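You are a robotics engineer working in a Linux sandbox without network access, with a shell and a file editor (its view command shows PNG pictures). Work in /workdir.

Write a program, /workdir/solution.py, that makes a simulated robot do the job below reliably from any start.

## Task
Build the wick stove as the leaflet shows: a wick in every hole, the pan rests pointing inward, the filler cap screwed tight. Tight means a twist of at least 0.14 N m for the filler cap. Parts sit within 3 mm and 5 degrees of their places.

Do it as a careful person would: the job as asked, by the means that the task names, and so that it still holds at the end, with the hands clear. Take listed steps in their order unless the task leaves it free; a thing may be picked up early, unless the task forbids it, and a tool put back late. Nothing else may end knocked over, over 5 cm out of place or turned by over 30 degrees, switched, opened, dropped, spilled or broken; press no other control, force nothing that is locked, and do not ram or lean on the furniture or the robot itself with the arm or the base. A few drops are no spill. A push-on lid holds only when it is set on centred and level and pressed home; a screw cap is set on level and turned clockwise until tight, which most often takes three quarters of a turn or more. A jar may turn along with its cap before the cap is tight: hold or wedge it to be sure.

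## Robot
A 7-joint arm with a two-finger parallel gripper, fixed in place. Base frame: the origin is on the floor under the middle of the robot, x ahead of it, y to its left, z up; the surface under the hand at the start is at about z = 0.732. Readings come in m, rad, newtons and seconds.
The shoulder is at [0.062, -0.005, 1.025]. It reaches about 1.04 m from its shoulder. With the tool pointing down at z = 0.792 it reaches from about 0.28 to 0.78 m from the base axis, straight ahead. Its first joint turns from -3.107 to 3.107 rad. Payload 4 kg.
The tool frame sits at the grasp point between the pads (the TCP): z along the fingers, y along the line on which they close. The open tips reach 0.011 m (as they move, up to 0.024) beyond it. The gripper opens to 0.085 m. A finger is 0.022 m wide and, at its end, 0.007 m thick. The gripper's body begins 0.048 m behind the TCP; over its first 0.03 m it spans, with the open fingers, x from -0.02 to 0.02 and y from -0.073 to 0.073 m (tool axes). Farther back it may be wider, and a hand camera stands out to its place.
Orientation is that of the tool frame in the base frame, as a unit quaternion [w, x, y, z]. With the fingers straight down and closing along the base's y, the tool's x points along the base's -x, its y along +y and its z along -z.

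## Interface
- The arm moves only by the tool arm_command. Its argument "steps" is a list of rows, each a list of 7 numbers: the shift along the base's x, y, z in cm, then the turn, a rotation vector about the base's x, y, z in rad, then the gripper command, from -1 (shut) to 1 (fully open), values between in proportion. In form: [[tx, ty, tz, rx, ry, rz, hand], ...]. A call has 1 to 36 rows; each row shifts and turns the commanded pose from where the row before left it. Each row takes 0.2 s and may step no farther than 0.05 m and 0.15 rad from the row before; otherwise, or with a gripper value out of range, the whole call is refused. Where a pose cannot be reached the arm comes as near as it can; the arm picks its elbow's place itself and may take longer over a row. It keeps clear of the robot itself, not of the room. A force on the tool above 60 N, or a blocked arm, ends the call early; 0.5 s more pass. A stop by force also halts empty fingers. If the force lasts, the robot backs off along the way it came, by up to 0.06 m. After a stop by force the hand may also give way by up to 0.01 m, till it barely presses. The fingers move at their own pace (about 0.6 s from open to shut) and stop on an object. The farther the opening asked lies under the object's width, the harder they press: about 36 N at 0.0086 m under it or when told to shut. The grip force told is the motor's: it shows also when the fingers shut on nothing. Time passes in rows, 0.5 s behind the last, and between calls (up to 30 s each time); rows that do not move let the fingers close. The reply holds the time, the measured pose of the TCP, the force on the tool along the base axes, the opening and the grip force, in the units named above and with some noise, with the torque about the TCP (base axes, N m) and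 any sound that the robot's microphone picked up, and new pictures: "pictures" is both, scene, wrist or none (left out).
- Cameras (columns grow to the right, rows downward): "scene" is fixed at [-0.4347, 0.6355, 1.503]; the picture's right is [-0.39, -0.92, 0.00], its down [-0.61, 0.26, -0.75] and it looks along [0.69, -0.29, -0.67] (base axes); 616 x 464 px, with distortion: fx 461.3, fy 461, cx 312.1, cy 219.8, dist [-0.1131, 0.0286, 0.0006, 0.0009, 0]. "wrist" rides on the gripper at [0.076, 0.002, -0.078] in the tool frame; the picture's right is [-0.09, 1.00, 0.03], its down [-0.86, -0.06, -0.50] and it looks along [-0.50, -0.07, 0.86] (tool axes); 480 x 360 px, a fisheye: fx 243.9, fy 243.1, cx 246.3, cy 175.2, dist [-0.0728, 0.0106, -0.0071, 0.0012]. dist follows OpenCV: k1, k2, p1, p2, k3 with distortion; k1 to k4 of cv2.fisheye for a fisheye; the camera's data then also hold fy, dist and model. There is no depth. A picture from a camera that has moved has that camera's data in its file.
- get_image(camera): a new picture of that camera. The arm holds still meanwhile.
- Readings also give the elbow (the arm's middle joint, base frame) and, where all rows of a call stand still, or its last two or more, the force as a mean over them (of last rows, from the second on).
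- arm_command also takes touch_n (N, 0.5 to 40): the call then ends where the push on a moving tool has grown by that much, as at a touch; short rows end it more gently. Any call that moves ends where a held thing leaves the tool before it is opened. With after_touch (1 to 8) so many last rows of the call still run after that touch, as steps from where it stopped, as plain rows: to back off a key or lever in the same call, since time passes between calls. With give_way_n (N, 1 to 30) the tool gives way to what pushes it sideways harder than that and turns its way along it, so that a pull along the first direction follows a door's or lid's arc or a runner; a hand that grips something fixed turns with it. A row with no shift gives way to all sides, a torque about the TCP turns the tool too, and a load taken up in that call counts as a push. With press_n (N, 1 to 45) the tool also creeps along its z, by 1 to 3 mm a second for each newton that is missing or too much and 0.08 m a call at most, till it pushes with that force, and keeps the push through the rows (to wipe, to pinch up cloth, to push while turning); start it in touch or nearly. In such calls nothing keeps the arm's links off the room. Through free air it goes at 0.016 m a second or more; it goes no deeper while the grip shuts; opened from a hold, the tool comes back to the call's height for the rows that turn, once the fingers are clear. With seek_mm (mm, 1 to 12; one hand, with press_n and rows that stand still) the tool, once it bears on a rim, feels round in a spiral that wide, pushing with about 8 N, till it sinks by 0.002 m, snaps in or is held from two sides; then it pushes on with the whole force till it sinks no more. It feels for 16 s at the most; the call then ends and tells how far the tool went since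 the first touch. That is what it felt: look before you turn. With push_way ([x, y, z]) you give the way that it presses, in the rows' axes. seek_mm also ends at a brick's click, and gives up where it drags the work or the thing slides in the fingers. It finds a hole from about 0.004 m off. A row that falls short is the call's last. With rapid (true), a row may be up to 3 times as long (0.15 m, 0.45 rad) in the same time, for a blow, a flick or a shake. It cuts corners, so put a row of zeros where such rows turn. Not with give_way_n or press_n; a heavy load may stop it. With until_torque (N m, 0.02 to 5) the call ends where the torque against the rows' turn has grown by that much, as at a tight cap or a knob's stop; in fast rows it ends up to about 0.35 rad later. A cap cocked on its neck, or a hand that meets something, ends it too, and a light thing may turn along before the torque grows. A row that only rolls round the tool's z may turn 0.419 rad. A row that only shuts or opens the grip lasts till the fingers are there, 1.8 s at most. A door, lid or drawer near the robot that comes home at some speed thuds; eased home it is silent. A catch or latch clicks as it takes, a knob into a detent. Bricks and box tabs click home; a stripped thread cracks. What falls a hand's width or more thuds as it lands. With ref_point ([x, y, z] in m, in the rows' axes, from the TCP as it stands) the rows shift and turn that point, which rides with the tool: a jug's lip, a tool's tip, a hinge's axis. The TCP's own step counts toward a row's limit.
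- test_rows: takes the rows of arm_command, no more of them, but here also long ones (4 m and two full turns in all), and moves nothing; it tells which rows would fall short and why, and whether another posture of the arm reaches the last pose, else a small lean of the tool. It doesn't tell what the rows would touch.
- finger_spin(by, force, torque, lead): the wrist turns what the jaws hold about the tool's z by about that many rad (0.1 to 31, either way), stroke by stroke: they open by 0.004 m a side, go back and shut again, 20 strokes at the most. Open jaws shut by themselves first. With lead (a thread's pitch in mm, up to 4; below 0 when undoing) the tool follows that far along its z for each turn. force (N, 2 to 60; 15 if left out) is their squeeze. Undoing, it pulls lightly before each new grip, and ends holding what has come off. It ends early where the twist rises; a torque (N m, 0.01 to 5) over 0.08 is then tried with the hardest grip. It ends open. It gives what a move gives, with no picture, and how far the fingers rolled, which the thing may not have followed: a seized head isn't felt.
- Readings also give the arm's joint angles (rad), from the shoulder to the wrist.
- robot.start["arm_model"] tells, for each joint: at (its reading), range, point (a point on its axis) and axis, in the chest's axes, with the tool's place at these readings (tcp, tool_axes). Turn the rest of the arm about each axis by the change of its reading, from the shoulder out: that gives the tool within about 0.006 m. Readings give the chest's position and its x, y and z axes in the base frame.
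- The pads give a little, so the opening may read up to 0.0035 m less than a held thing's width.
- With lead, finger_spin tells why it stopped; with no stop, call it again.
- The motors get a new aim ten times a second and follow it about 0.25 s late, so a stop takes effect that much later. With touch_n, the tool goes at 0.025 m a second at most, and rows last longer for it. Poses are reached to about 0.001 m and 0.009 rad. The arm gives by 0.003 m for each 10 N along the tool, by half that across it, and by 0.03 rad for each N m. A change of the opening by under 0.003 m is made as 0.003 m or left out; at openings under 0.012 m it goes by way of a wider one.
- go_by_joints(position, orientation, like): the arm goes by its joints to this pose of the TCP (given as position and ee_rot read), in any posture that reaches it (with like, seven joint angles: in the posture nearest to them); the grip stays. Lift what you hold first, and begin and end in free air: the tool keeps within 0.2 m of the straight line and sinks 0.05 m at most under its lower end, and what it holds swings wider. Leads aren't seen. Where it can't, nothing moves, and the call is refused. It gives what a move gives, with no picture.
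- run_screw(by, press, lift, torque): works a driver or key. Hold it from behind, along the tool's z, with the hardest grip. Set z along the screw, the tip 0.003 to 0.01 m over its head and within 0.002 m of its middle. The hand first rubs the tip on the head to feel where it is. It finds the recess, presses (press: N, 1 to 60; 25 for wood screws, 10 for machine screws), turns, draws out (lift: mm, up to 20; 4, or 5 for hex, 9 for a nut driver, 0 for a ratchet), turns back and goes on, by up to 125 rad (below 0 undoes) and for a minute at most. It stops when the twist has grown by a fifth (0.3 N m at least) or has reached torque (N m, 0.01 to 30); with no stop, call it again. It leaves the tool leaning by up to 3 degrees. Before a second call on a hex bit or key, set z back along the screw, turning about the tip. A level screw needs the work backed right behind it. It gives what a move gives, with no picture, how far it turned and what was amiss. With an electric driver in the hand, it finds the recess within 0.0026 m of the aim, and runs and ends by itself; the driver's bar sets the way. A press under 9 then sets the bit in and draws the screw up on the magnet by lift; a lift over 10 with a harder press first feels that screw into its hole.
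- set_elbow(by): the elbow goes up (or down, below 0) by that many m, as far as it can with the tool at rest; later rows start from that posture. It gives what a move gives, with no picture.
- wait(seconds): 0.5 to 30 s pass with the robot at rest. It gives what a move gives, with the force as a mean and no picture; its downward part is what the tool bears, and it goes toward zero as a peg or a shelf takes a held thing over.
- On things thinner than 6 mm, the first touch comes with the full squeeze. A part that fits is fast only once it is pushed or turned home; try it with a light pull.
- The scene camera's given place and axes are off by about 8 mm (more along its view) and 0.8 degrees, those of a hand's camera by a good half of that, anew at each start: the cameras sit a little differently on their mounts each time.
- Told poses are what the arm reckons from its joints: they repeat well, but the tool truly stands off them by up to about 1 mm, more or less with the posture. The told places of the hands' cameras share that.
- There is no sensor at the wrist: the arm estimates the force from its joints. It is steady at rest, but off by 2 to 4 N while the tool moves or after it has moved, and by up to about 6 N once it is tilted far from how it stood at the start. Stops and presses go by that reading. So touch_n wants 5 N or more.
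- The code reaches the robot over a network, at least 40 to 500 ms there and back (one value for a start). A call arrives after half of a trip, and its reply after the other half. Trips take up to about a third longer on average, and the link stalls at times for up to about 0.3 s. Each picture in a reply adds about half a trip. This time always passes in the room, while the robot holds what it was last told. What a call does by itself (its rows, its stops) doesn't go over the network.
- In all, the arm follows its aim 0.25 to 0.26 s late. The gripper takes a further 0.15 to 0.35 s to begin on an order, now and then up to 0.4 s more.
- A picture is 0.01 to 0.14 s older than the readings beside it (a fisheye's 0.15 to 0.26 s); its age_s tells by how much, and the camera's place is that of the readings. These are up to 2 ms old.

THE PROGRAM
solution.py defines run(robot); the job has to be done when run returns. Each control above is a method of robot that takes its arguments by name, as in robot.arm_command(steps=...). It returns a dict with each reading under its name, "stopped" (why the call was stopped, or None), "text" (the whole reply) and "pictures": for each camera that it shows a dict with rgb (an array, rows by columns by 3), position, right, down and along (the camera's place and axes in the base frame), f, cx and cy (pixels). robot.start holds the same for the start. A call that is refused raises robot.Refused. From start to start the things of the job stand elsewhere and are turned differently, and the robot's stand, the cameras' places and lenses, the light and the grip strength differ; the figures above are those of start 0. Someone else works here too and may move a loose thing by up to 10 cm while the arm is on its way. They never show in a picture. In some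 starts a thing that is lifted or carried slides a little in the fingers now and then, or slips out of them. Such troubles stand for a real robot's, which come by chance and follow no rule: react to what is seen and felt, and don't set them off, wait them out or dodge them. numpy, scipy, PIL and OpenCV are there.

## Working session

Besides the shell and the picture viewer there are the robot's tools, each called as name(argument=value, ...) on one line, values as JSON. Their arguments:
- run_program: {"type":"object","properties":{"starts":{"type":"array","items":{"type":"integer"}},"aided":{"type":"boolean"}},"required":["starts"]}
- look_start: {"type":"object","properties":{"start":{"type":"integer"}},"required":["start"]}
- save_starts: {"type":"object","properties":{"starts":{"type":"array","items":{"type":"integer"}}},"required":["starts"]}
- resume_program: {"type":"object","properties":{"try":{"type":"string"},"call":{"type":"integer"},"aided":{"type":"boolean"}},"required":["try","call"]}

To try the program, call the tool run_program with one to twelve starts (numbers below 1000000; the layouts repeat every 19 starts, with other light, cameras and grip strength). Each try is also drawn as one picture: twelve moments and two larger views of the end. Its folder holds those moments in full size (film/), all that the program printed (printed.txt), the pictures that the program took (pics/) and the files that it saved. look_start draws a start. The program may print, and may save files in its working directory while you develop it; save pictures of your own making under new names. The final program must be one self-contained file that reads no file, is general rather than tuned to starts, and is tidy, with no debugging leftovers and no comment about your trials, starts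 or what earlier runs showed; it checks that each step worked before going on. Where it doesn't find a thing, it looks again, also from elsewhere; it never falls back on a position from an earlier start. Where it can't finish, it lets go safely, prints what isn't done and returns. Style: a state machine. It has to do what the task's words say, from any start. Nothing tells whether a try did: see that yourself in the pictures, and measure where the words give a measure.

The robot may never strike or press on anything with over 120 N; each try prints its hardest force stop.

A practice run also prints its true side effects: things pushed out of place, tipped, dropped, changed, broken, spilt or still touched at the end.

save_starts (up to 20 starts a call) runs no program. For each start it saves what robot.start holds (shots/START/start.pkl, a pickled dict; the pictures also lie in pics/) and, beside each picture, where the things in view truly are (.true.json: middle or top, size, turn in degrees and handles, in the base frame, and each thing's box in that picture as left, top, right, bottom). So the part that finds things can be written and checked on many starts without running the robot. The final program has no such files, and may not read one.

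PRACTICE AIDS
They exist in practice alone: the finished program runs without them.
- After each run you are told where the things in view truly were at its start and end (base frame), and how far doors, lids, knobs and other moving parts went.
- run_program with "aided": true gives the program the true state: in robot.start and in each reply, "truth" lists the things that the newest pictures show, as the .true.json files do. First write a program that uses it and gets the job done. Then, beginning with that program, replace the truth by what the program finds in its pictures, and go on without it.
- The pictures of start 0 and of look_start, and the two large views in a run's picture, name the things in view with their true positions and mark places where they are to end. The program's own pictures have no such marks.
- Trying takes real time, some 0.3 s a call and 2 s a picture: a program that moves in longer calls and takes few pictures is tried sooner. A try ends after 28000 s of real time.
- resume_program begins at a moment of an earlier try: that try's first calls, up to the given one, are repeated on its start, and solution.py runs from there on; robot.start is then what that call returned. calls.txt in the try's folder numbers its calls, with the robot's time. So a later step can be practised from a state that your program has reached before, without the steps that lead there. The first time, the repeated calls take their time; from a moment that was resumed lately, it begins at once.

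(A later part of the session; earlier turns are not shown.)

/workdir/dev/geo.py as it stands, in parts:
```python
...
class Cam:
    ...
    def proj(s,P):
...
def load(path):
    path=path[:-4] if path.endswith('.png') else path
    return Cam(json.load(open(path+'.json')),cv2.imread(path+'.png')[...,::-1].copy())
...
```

View /workdir/pics/a.png

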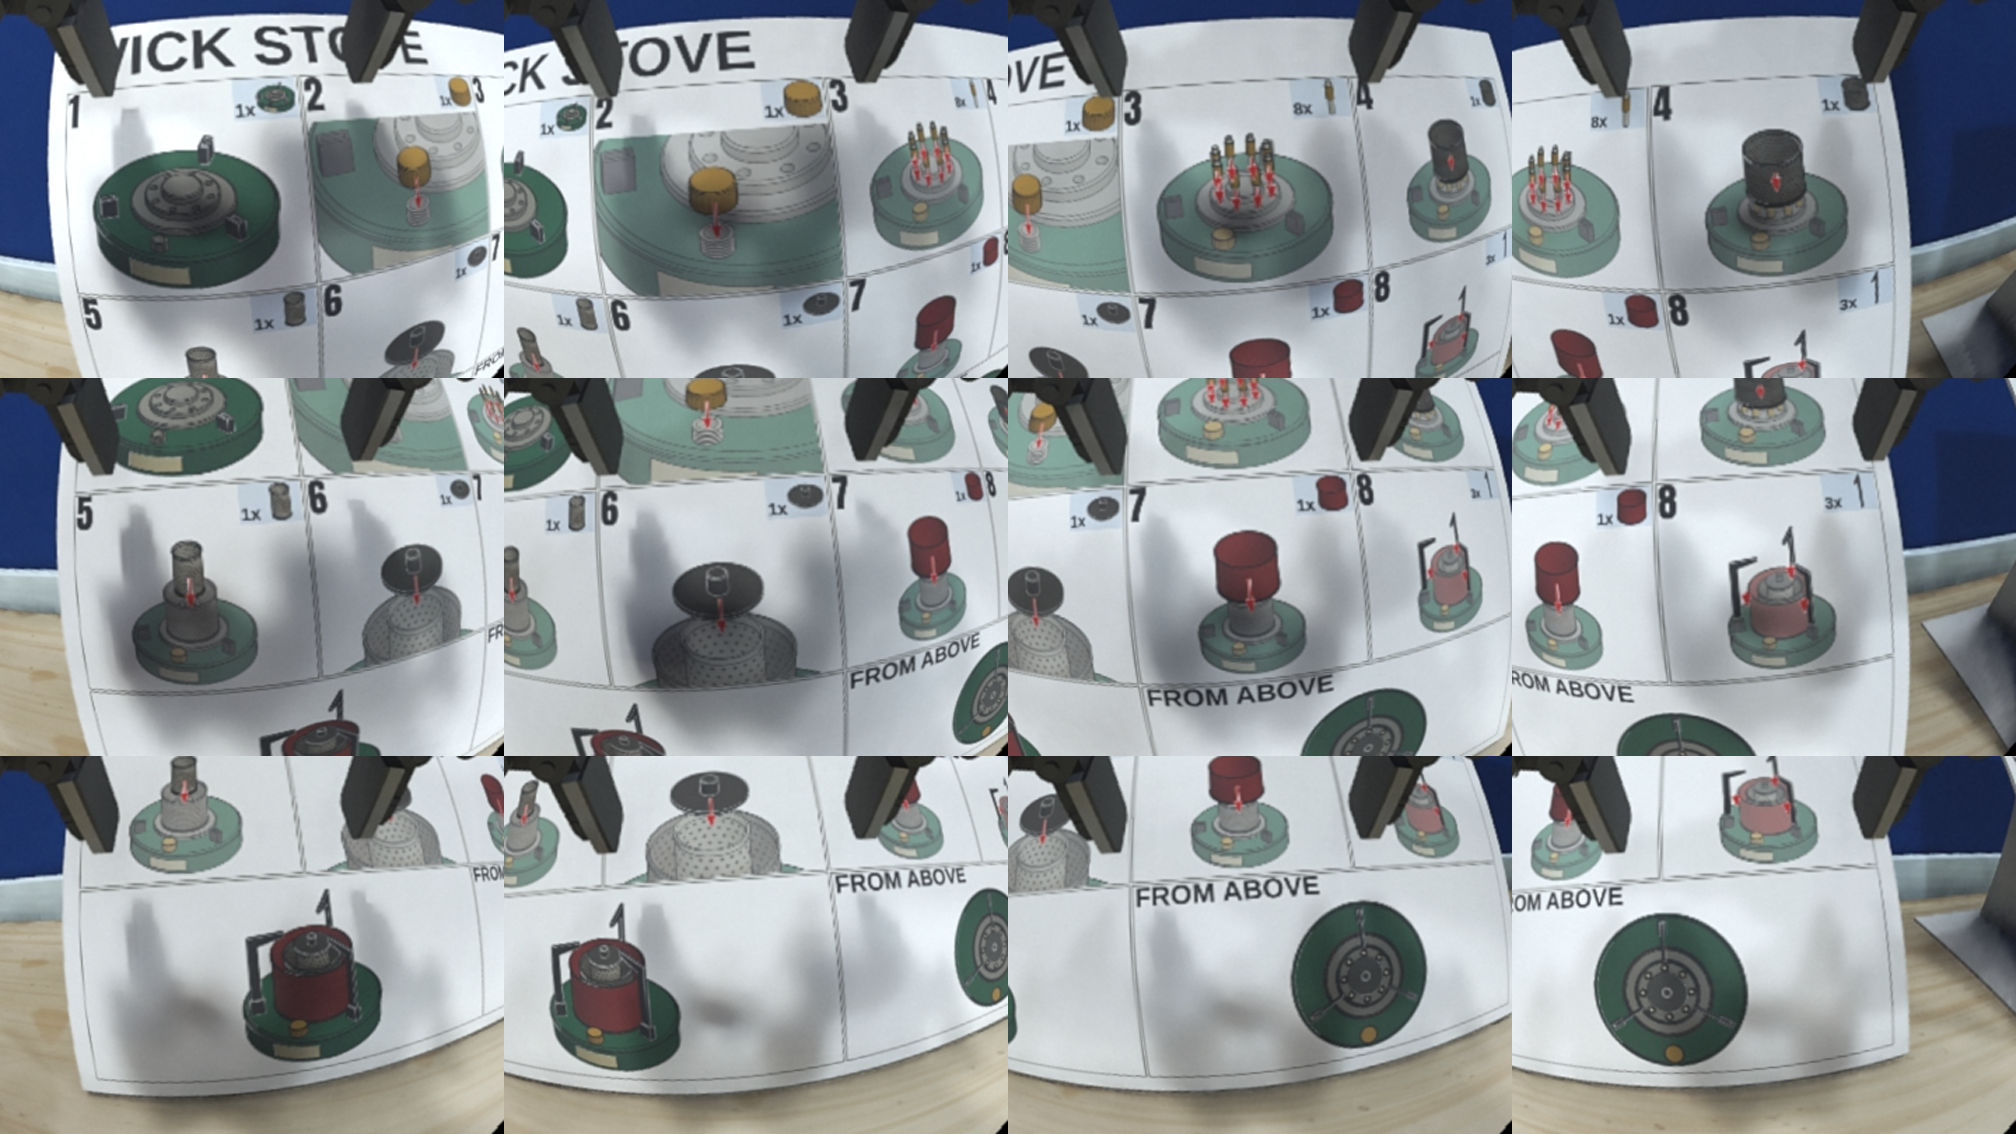

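```bash
cd /workdir; cat > solution.py <<'EOF'
import numpy as np, pickle
from scipy.spatial.transform import Rotation as Rot
def down(yaw,pitch=0,roll=0):
    return Rot.from_euler('z',yaw,degrees=True)*Rot.from_euler('y',-pitch,degrees=True)*Rot.from_euler('x',roll,degrees=True)*Rot.from_quat([0,1,0,0])
def run(robot):
    st={'p':np.array(robot.start['position']),'a':np.zeros(3)}
    log=[]
    def go(p,a,g=1,pic='wrist',tag=''):
        p=np.array(p,float);a=np.array(a,float)
        d=p-st['p']; da=a-st['a']
        n=int(max(1,np.ceil(np.linalg.norm(d)/0.04),np.ceil(np.linalg.norm(da)/7.5)))
        rows=[]
        for i in range(n):
            w=(down(*(st['a']+da*(i+1)/n))*down(*(st['a']+da*i/n)).inv()).as_rotvec()
            rows.append(list(d*100/n)+list(w)+[g])
        rows+=[[0]*6+[g]]*3
        while len(rows)>36:
            robot.arm_command(steps=rows[:30],pictures='none'); rows=rows[30:]
        r=robot.arm_command(steps=rows,pictures=pic)
        st['p']=p;st['a']=a
        if pic!='none':
            r['tag']=tag; log.append(r)
        if 'reach' in r['text'] or r['stopped']: print(tag,a,r['stopped'],r['joint angles'],np.round(p-r['position'],4))
        return r
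    def look(t,a,dist,tag):
        R=down(*a)
        ax=R.apply([-0.26,0,0.966])
        return go(np.array(t)-ax*dist-R.apply([0.076,0.002,-0.078]),a,tag=tag)
    T=[0.403,0.424,0.79]
    for y in (30,-30,-90,-150,-210,-270):
        look(T,(y,0,0),0.2,'tank')
        look(T,(y,25,0),0.19,'tank')
    look(T,(-270,0,0),0.3,'tank')
    W=[0.166,0.512,0.78]
    go([0.166,0.512,1.0],(-200,0,0),pic='none')
    for y in (-200,-110,-20,50):
        look(W,(y,0,0),0.17,'wick')
        look(W,(y,30,0),0.17,'wick')
    go([0.1,0.512,1.0],(50,0,0),pic='none')
    N=[-0.032,0.568,0.79]
    for a in ((70,0,0),(70,35,0),(0,0,0),(0,35,0)): look(N,a,0.2,'narrow')
    go([0.1,0.55,1.0],(50,0,0),pic='none')
    for a in ((50,0,0),(50,30,0),(-20,0,0)): look([0.251,0.662,0.79],a,0.24,'shield')
    go([0.3,0.3,1.0],(0,0,0),pic='none')
    for a in ((10,0,0),(-60,0,0),(-60,30,0),(-60,55,0)): look([0.318,0.2,0.745],a,0.16,'spreader')
    go([0.4,0.1,1.02],(-30,0,0),pic='none')
    for a in ((-10,0,0),(-10,30,0),(-10,50,0)):
        r=look([0.51,0.066,0.745],a,0.16,'cap')
    print([t for t in r['truth'] if 'cap' in t['name']] if 'truth' in r else '')
    go([0.45,0.1,1.02],(-30,0,0),pic='none')
    for a in ((-10,0,0),(-90,0,0),(-90,35,0),(-180,0,0),(-270,0,0),(-270,35,0)): look([0.53,0.227,0.83],a,0.24,'rest')
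    go([0.6,0.25,1.02],(-270,0,0),pic='none')
    for a in ((-270,0,0),(-270,25,0),(-180,0,0)): look([0.702,0.289,0.79],a,0.24,'wide')
    pickle.dump((robot.start,log),open('log.pkl','wb'))
EOF
```

```text
(no output)
```

run_program(starts=[0], aided=true)

```text
start 0: the program ran to its end; ended at 155 s after 51 calls; force stops 0; side effects: none; picture: runs/004_start0/film.png
truly, at the start (base frame, m): stove tank middle [0.403, 0.424, 0.772], turned 34.0 degrees; stove wick middle [0.112, 0.547, 0.767], turned 123.0 degrees; stove wick middle [0.136, 0.515, 0.767], turned -160.0 degrees; stove wick middle [0.16, 0.483, 0.767], turned -74.0 degrees; stove wick middle [0.184, 0.451, 0.767], turned 55.0 degrees; stove wick middle [0.147, 0.574, 0.767], turned 4.0 degrees; stove wick middle [0.171, 0.541, 0.767], turned 49.0 degrees; stove wick middle [0.195, 0.509, 0.767], turned 85.0 degrees; stove wick middle [0.219, 0.477, 0.767], turned -166.0 degrees; wide flame sleeve middle [0.702, 0.289, 0.775], turned -83.0 degrees; narrow flame sleeve middle [-0.032, 0.568, 0.777], turned 83.0 degrees; wind shield middle [0.251, 0.662, 0.78], turned 131.0 degrees; flame spreader middle [0.318, 0.2, 0.745], turned -34.0 degrees; pan rest middle [0.527, 0.282, 0.809], turned -176.0 degrees; pan rest middle [0.53, 0.227, 0.809], turned -176.0 degrees; pan rest middle [0.534, 0.172, 0.809], turned -176.0 degrees
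truly, at the end (base frame, m): stove tank middle [0.403, 0.424, 0.772], turned 34.0 degrees; stove wick middle [0.112, 0.547, 0.767], turned 123.0 degrees; stove wick middle [0.136, 0.515, 0.767], turned -160.0 degrees; stove wick middle [0.16, 0.483, 0.767], turned -74.0 degrees; stove wick middle [0.184, 0.451, 0.767], turned 55.0 degrees; stove wick middle [0.147, 0.574, 0.767], turned 4.0 degrees; stove wick middle [0.171, 0.541, 0.767], turned 49.0 degrees; stove wick middle [0.195, 0.509, 0.767], turned 85.0 degrees; stove wick middle [0.219, 0.477, 0.767], turned -166.0 degrees; wide flame sleeve middle [0.702, 0.289, 0.775], turned -83.0 degrees; narrow flame sleeve middle [-0.032, 0.568, 0.777], turned 83.0 degrees; wind shield middle [0.251, 0.662, 0.78], turned 131.0 degrees; flame spreader middle [0.318, 0.2, 0.745], turned -34.0 degrees; pan rest middle [0.527, 0.282, 0.809], turned -176.0 degrees; pan rest middle [0.53, 0.227, 0.809], turned -176.0 degrees; pan rest middle [0.534, 0.172, 0.809], turned -176.0 degrees
cap [-10.  50.   0.] None [-0.042, 0.808, -0.707, 2.534, 2.246, 1.159, 0.361] [-0.0085  0.0015 -0.0005]
[]
wide [-270.    0.    0.] None [0.473, 1.204, -0.096, 0.038, 0.201, 1.944, -2.016] [ 0.0294  0.02   -0.0269]
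```

```bash
cd /workdir; ls runs/004_start0; cat > dev/mont.py <<'EOF'
import cv2,numpy as np
def mont(ims,cols,path,scale=1.0,rgb=True):
    ims=[cv2.resize(i,None,fx=scale,fy=scale,interpolation=cv2.INTER_CUBIC if scale>1 else cv2.INTER_AREA) if scale!=1 else i for i in ims]
    h=max(i.shape[0] for i in ims);w=max(i.shape[1] for i in ims)
    out=np.zeros((h*((len(ims)+cols-1)//cols),w*cols,3),np.uint8)
    for k,i in enumerate(ims):
        if i.ndim==2: i=np.dstack([i]*3)
        out[k//cols*h:k//cols*h+i.shape[0],k%cols*w:k%cols*w+i.shape[1]]=i
    cv2.imwrite(path,out[...,::-1] if rgb else out)
EOF
python3 -c "
import sys;sys.path.insert(0,'dev')
from mont import *
import pickle
s,log=pickle.load(open('runs/004_start0/log.pkl','rb'))
print([(i,r['tag']) for i,r in enumerate(log)])
ims=[r['pictures']['wrist']['rgb'][:300,40:440] for r in log]
mont([ims[i] for i in (0,1,3,5,8,9)],3,'pics/a.png',1.6)
mont([ims[i] for i in (13,14,16,21,22,25,29,30,31,32,33,34,35,37,40,42)],4,'pics/b.png',1.2)
"

```

```text
calls.txt
film
film.png
log.pkl
pics
printed.txt
solution.py
[(0, 'tank'), (1, 'tank'), (2, 'tank'), (3, 'tank'), (4, 'tank'), (5, 'tank'), (6, 'tank'), (7, 'tank'), (8, 'tank'), (9, 'tank'), (10, 'tank'), (11, 'tank'), (12, 'tank'), (13, 'wick'), (14, 'wick'), (15, 'wick'), (16, 'wick'), (17, 'wick'), (18, 'wick'), (19, 'wick'), (20, 'wick'), (21, 'narrow'), (22, 'narrow'), (23, 'narrow'), (24, 'narrow'), (25, 'shield'), (26, 'shield'), (27, 'shield'), (28, 'spreader'), (29, 'spreader'), (30, 'spreader'), (31, 'spreader'), (32, 'cap'), (33, 'cap'), (34, 'cap'), (35, 'rest'), (36, 'rest'), (37, 'rest'), (38, 'rest'), (39, 'rest'), (40, 'rest'), (41, 'wide'), (42, 'wide'), (43, 'wide')]
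```

View /workdir/pics/a.png

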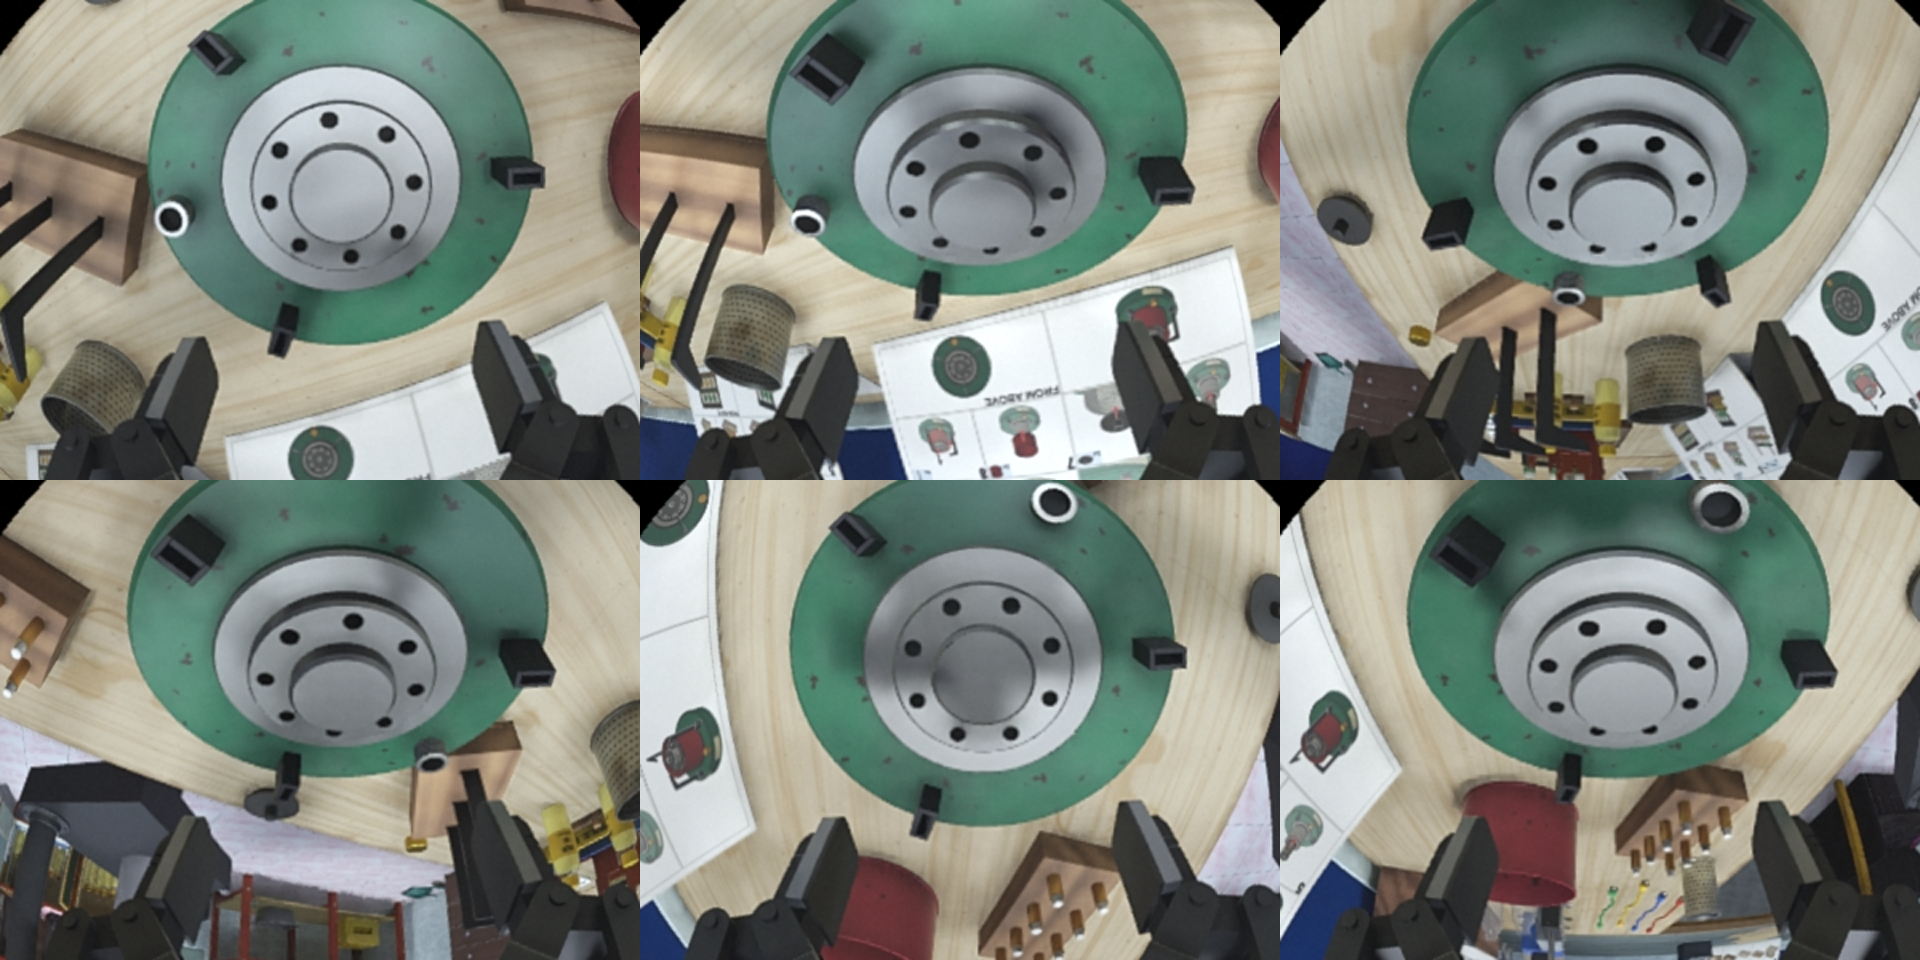

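View /workdir/pics/b.png

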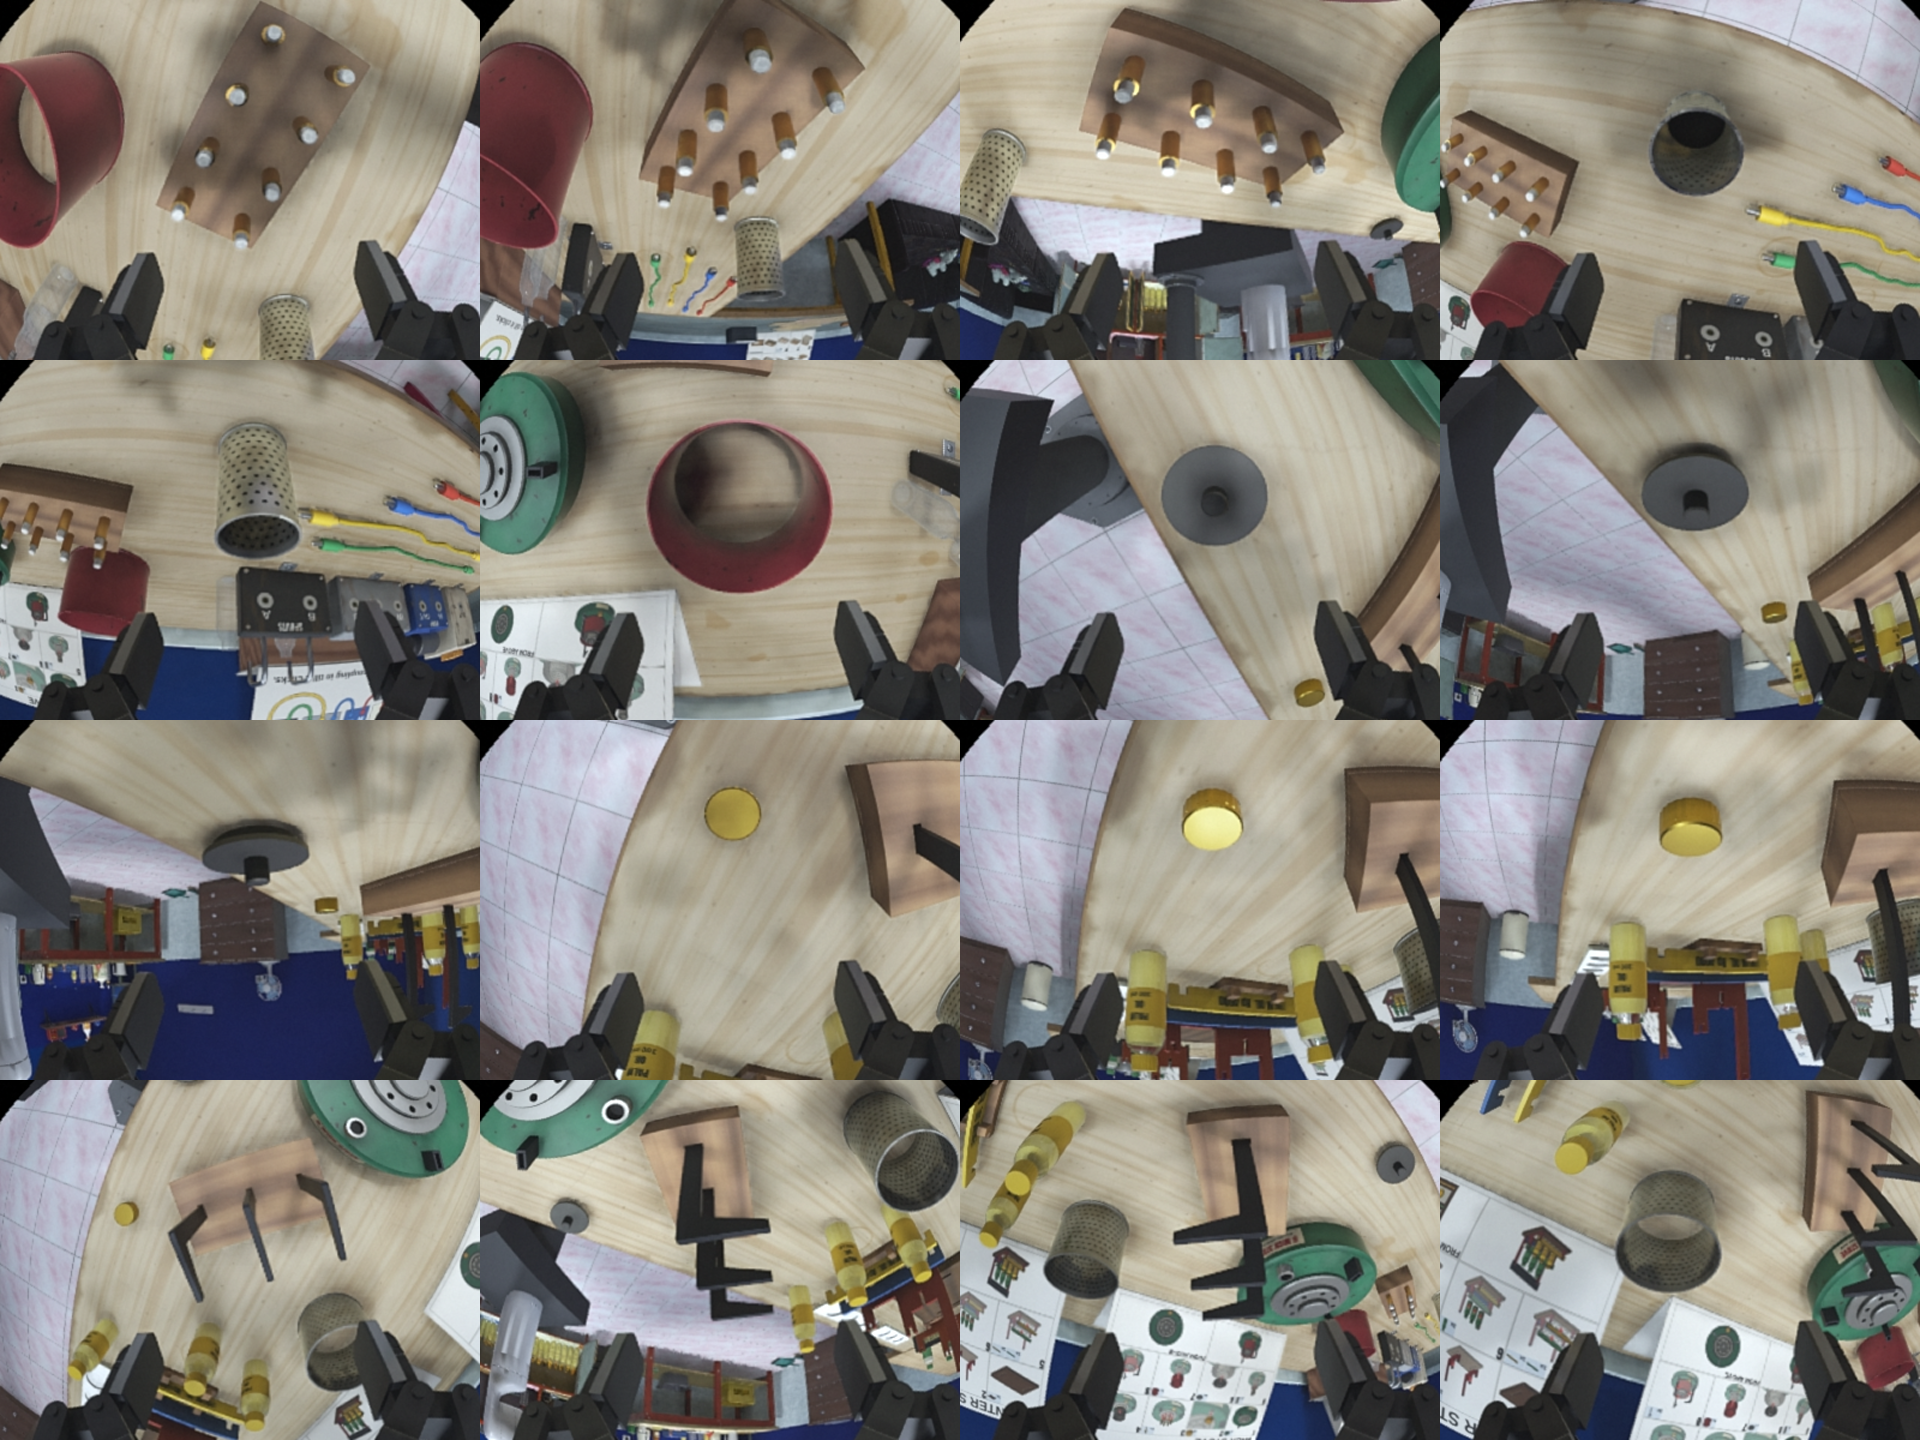

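```bash
cd /workdir; cat > dev/cal0.py <<'EOF'
import sys;sys.path.insert(0,'dev')
from geo import *
from mont import *
import pickle
from scipy.optimize import least_squares
from scipy.spatial.transform import Rotation as Rot
s,log=pickle.load(open('runs/004_start0/log.pkl','rb'))
def cam(r,k):
    c=Cam(r['pictures']['wrist'])
    c.pos=c.pos+k[:3]@c.R
    c.R=Rot.from_rotvec(k[3:6]).as_matrix()@c.R
    return c
def ortho(c,ctr,half,res,z,ax=((1,0,0),(0,1,0))):
    n=int(round(half/res));g=np.arange(-n,n+1)*res
    X,Y=np.meshgrid(g,g)
    P=np.array([ctr[0],ctr[1],z])+X[...,None]*np.array(ax[0])+Y[...,None]*np.array(ax[1])
    uv=c.proj(P).astype(np.float32)
    return cv2.remap(c.rgb,uv[...,0],uv[...,1],cv2.INTER_CUBIC),P
if __name__=='__main__':
    k=np.zeros(6); obs=[]
    for i,r in enumerate(log[:13]):
        c=cam(r,k); im,P=ortho(c,(0.403,0.424),0.055,0.00025,0.795)
        g=cv2.cvtColor(im,cv2.COLOR_RGB2GRAY)
        m=(g<60).astype(np.uint8)
        n,l,st,ce=cv2.connectedComponentsWithStats(m)
        for j in range(1,n):
            w,h,a=st[j,2:5]
            if 500<a<1500 and 0.85<w/h<1.18 and a>0.7*w*h:
                p=P[0,0]+np.array([ce[j,0],ce[j,1],0])*0.00025
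                ang=np.arctan2(p[1]-0.424,p[0]-0.403)
                obs.append((i,c.proj(p),ang,np.sqrt(a/np.pi)*0.25))
    print(len(obs),np.median([o[3] for o in obs]))
    a0=np.angle(np.mean(np.exp(8j*np.array([o[2] for o in obs]))))/8
    def res(x):
        out=[]
        for i,uv,ang,_ in obs:
            a=x[9]+round((ang-a0)/(np.pi/4))*np.pi/4
            out.append(cam(log[i],x[:6]).proj(x[6:9]+x[10]*np.array([np.cos(a),np.sin(a),0]))-uv)
        return np.ravel(out)
    o=least_squares(res,np.r_[k,0.403,0.424,0.795,a0,0.036],x_scale=0.01)
    print(o.x.round(5),np.degrees(o.x[9]),np.std(o.fun))
    print('sd',np.sqrt(np.diag(np.linalg.inv(o.jac.T@o.jac)))*np.std(o.fun))
    f=o.fun.reshape(-1,2)
    for i in range(13): print(i,f[[q[0]==i for q in obs]].mean(0).round(2),f[[q[0]==i for q in obs]].std(0).round(2))
    np.save('dev/k0.npy',o.x)
EOF
python3 dev/cal0.py
```

```text
91 3.7794386014985886
[ 2.5700e-03 -7.3000e-04 -4.0100e-03 -2.9500e-03 -6.3400e-03 -3.2800e-03
  4.0286e-01  4.2379e-01  8.0261e-01 -1.8773e-01  3.6460e-02] -10.756353618193648 0.21667899383276332
sd [2.31912567e-04 4.92578521e-04 1.69146561e-03 1.02983800e-03
 1.71699302e-03 2.73169526e-03 1.99841906e-05 1.95053560e-05
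 1.62402342e-04 3.20038184e-03 3.14626612e-04]
0 [ 0.14 -0.18] [0.09 0.11]
1 [0.09 0.06] [0.1  0.06]
2 [ 0.13 -0.15] [0.11 0.06]
3 [-0.12 -0.2 ] [0.08 0.1 ]
4 [0.19 0.15] [0.1 0.1]
5 [-0.37 -0.11] [0.06 0.1 ]
6 [0.08 0.01] [0.06 0.06]
7 [0.21 0.13] [0.07 0.09]
8 [0.01 0.09] [0.06 0.13]
9 [ 0.13 -0.29] [0.06 0.04]
10 [0.06 0.03] [0.04 0.13]
11 [-0.56  0.4 ] [0.06 0.13]
12 [-0.06 -0.05] [0.07 0.12]
```

```bash
cd /workdir; cat > dev/meas1.py <<'EOF'
from cal0 import *
from scipy.ndimage import map_coordinates, maximum_filter
x=np.load('dev/k0.npy');k=x[:6]
cams=[cam(r,k) for r in log]
def grad(c):
    f=c.rgb.astype(np.float32)
    return np.sqrt((cv2.Sobel(f,-1,1,0)**2+cv2.Sobel(f,-1,0,1)**2).sum(2))
def hough(idx,ctr,rs,zs):
    a=np.linspace(0,2*np.pi,90,endpoint=False)
    R,Z=np.meshgrid(rs,zs)
    P=np.stack([ctr[0]+R[...,None]*np.cos(a),ctr[1]+R[...,None]*np.sin(a),Z[...,None]+0*a],-1)
    S=0
    for i in idx:
        uv=cams[i].proj(P); S=S+np.sqrt(map_coordinates(grad(cams[i]),[uv[...,1],uv[...,0]],order=1)).mean(-1)
    S/=len(idx)
    pk=np.argwhere((S==maximum_filter(S,7)))
    pk=sorted(pk,key=lambda p:-S[tuple(p)])[:8]
    print([(round(rs[p[1]]*1000,1),round((zs[p[0]]-0.732)*1000,1),round(S[tuple(p)],1)) for p in pk])
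    return S
if __name__=='__main__':
  np.set_printoptions(legacy='1.25')
  S=hough(range(13),x[6:8],np.arange(0.015,0.125,0.0003),np.arange(0.73,0.83,0.0005))
  ims=[]
  for z in (0.803,0.812):
    o=np.median([ortho(c,x[6:8],0.12,0.0003,z)[0] for c in cams[:13]],0).astype(np.uint8); ims.append(o)
  mont(ims,2,'pics/a.png')
EOF
python3 dev/meas1.py
```

```text
[(63.0, 60.5, 20.7), (115.2, 48.5, 17.1), (22.8, 80.5, 16.8), (25.5, 78.5, 15.9), (43.8, 70.0, 15.7), (46.2, 62.0, 15.2), (25.5, 72.5, 15.1), (46.2, 69.0, 14.7)]
```

View /workdir/pics/a.png

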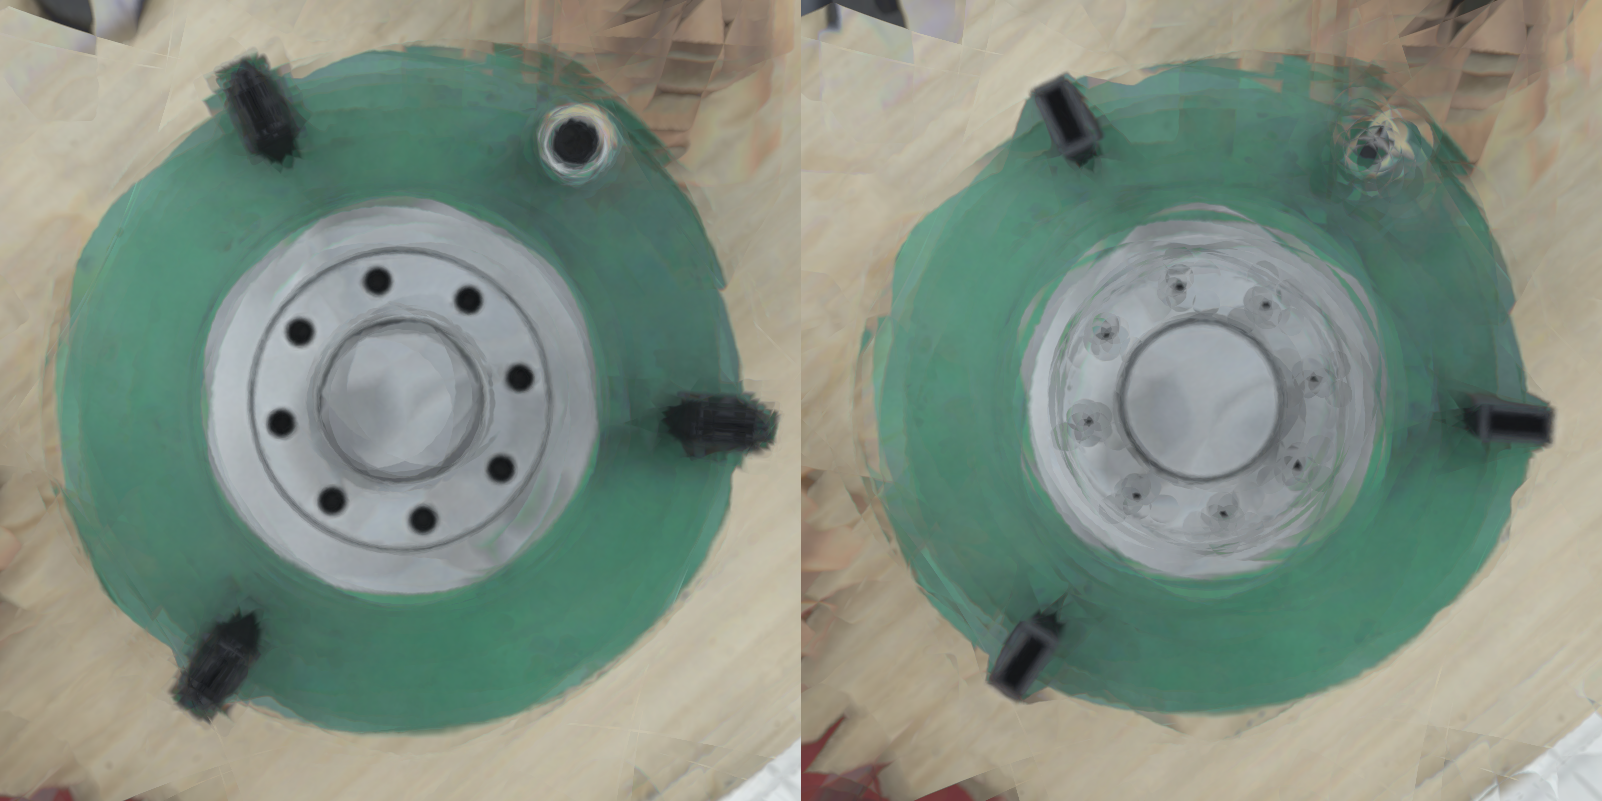

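```bash
cd /workdir; sed -i 's/x\[6:9\]+x\[10\]\*np/x[6:9]+0.036*np/; s/return np.ravel(out)/return np.r_[np.ravel(out),(x[10]-0.036)*1000]/; s/f=o.fun.reshape/f=o.fun[:-1].reshape/' dev/cal0.py; python3 dev/cal0.py | head -3; cat > dev/meas2.py <<'EOF'
from meas1 import *
np.set_printoptions(legacy='1.25')
S=hough(range(13),x[6:8],np.arange(0.015,0.125,0.0003),np.arange(0.73,0.83,0.0005))
yaw=x[9]+np.pi/4
def at(r,a): return x[6:8]+r*np.array([np.cos(yaw+a),np.sin(yaw+a)])
ims=[]
for a,zs in ((-90,(0.797,0.799,0.801,0.803)),(90,(0.809,0.811,0.813,0.815)),(210,(0.809,0.811,0.813,0.815))):
  a=np.radians(a);ax=((np.cos(yaw+a),np.sin(yaw+a),0),(-np.sin(yaw+a),np.cos(yaw+a),0))
  for z in zs:
    o=np.median([ortho(c,at(0.093,a),0.02,0.0001,z,ax)[0] for c in cams[:13]],0)
    if a>0: o=o*2
    o=np.clip(o,0,255).astype(np.uint8); o[::50,::5]=(255,0,0);o[::5,::50]=(255,0,0); ims.append(o)
mont(ims,4,'pics/a.png')
for n,idx,c in (('narrow',range(21,25),(-0.032,0.568)),('shield',range(25,28),(0.251,0.662)),('spreader',range(28,32),(0.318,0.2)),('wide',range(41,44),(0.702,0.289))):
    print(n);hough(idx,c,np.arange(0.004,0.075,0.0003),np.arange(0.728,0.84,0.0005))
EOF
python3 dev/meas2.py
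```

```text
91 3.7794386014985886
[ 0.00255 -0.00135 -0.00154 -0.00298 -0.00705 -0.00277  0.40287  0.42379
  0.80244 -0.18692  0.036  ] -10.709861463139983 0.2173793824369069
[(62.1, 60.5, 20.6), (113.7, 48.5, 17.1), (22.8, 80.5, 16.8), (24.9, 78.5, 15.9), (43.2, 69.5, 15.7), (45.6, 62.0, 15.2), (25.2, 72.0, 15.1), (45.6, 68.5, 14.7)]
narrow
[(25.9, 90.5, 20.2), (27.1, 82.0, 11.5), (4.0, 71.0, 11.4), (26.5, -1.5, 11.1), (25.6, 1.0, 11.0), (25.0, 3.5, 10.9), (22.6, 56.5, 10.9), (17.2, 36.0, 10.7)]
shield
[(66.4, 96.0, 19.0), (66.1, -0.0, 11.2), (4.0, 16.5, 8.2), (4.0, 61.0, 7.9), (56.5, 11.0, 7.9), (23.5, 42.5, 7.8), (4.0, 65.0, 7.7), (14.2, 31.0, 7.4)]
spreader
[(29.8, 11.0, 17.0), (7.3, 24.0, 11.0), (7.0, 11.5, 10.6), (7.9, 20.0, 10.4), (4.0, 67.0, 10.1), (6.4, 27.5, 9.4), (5.5, 85.5, 9.3), (4.0, 86.0, 9.1)]
wide
[(46.9, 86.0, 18.8), (47.5, -1.0, 10.3), (49.9, 6.0, 9.1), (49.9, 48.0, 9.1), (49.9, 42.0, 8.8), (50.5, 20.0, 8.6), (51.4, 34.5, 8.5), (50.5, 25.5, 8.5)]
```

View /workdir/pics/a.png

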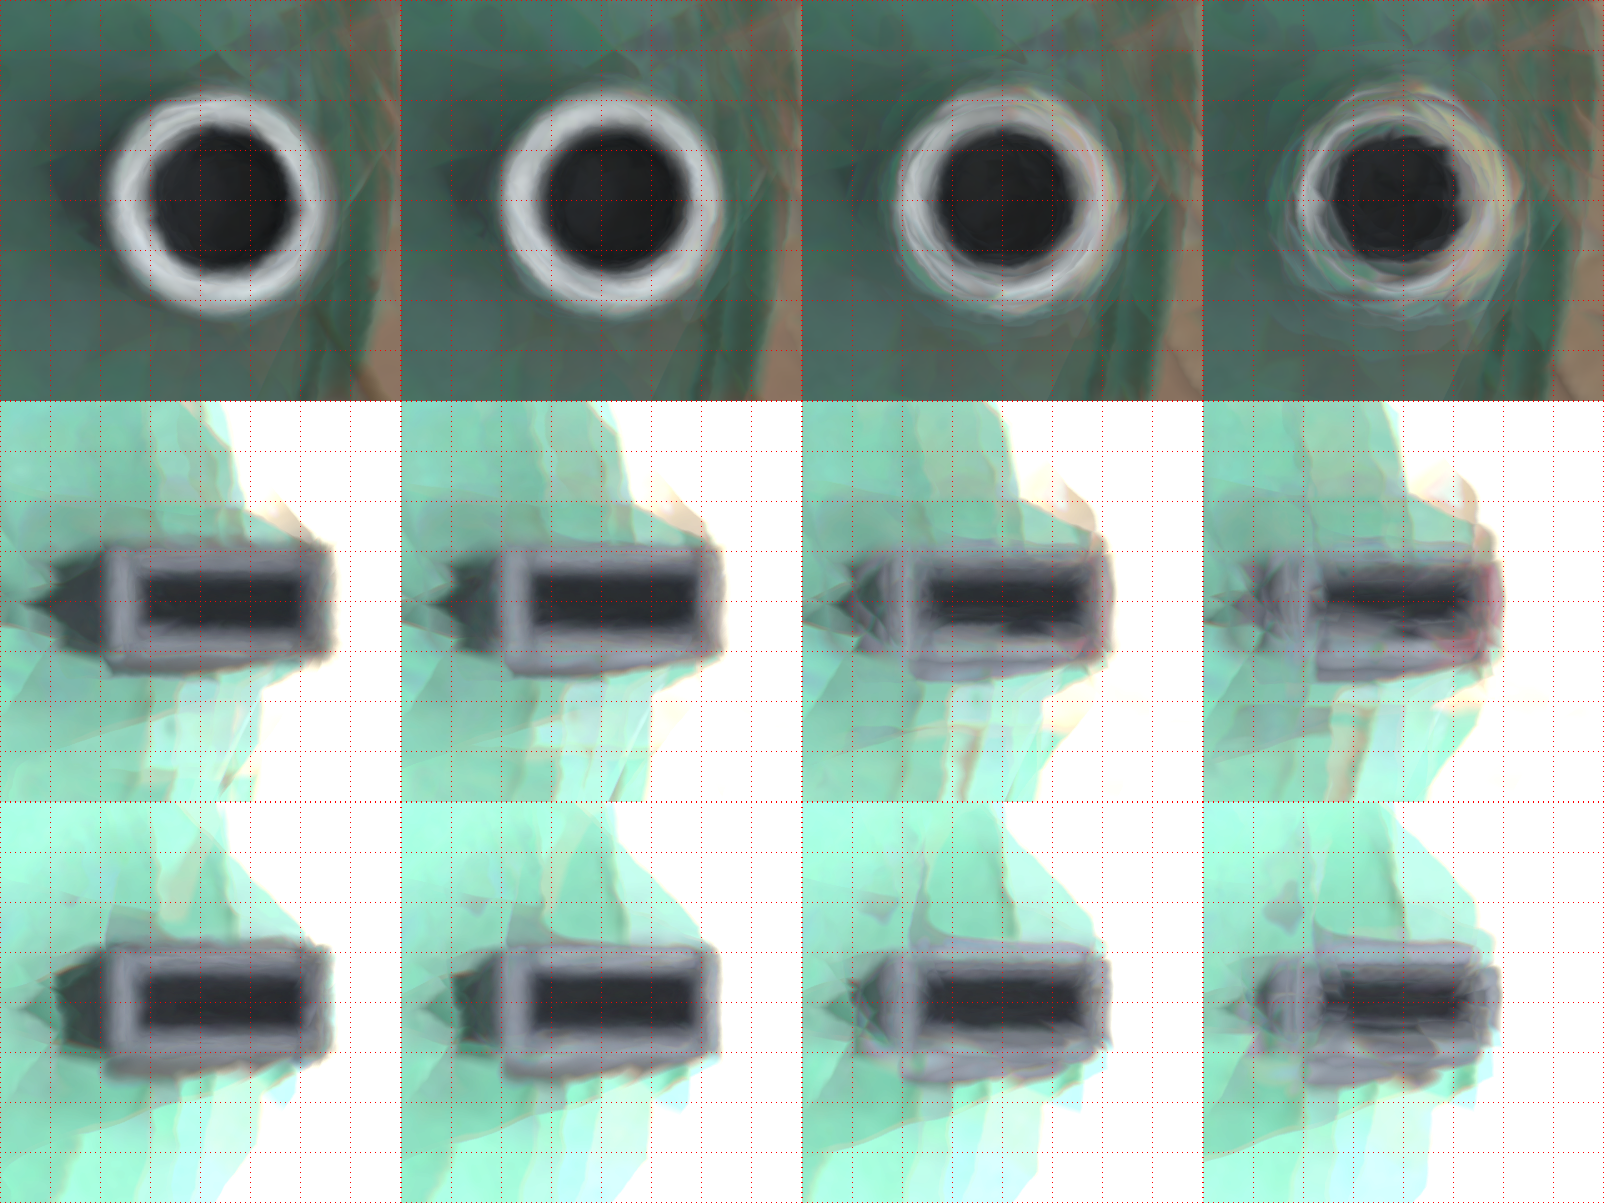

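```bash
cd /workdir; cat > dev/meas3.py <<'EOF'
from meas1 import *
np.set_printoptions(legacy='1.25')
def side(i,ctr,half,res,yaw=None,gain=1):
    c=cams[i]
    if yaw is None:
        d=np.array(ctr)-c.pos; yaw=np.arctan2(d[1],d[0])-np.pi/2
    o=ortho(c,ctr,half,res,ctr[2],((np.cos(yaw),np.sin(yaw),0),(0,0,-1)))[0]
    o=np.clip(o*float(gain),0,255).astype(np.uint8)
    s=int(round(0.01/res)); o[::s,::4]=(255,0,0);o[::4,::s]=(255,0,0)
    return o
ims=[side(37,(0.527,0.282,0.812),0.08,0.00025,np.radians(4),1.5),side(40,(0.534,0.172,0.812),0.08,0.00025,np.radians(4),1.5)]
ims+=[side(16,(0.147,0.574,0.772),0.04,0.000125),side(20,(0.184,0.451,0.772),0.04,0.000125)]
c=tri([cams[32],cams[33],cams[34]],[(40+733/1.2-400,813/1.2-600),(40+1213/1.2-800,828/1.2-600),(40+1691/1.2-1200,836/1.2-600)]);print(c)
ims+=[side(34,(c[0],c[1],0.752),0.04,0.000125),side(31,(0.318,0.2,0.752),0.04,0.000125,gain=2)]
mont(ims,3,'pics/a.png')
hough(range(32,35),c,np.arange(0.004,0.025,0.0002),np.arange(0.728,0.76,0.0005))
EOF
python3 dev/meas3.py
```

```text
[0.48396133 0.07112572 0.74589542]
[(13.8, 16.0, 17.3), (15.4, 1.5, 12.6), (15.4, -4.0, 10.0), (4.4, 2.5, 8.3), (19.6, 10.5, 7.5), (4.2, 26.5, 6.8), (4.0, -4.0, 6.3), (4.0, 22.5, 6.1)]
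```

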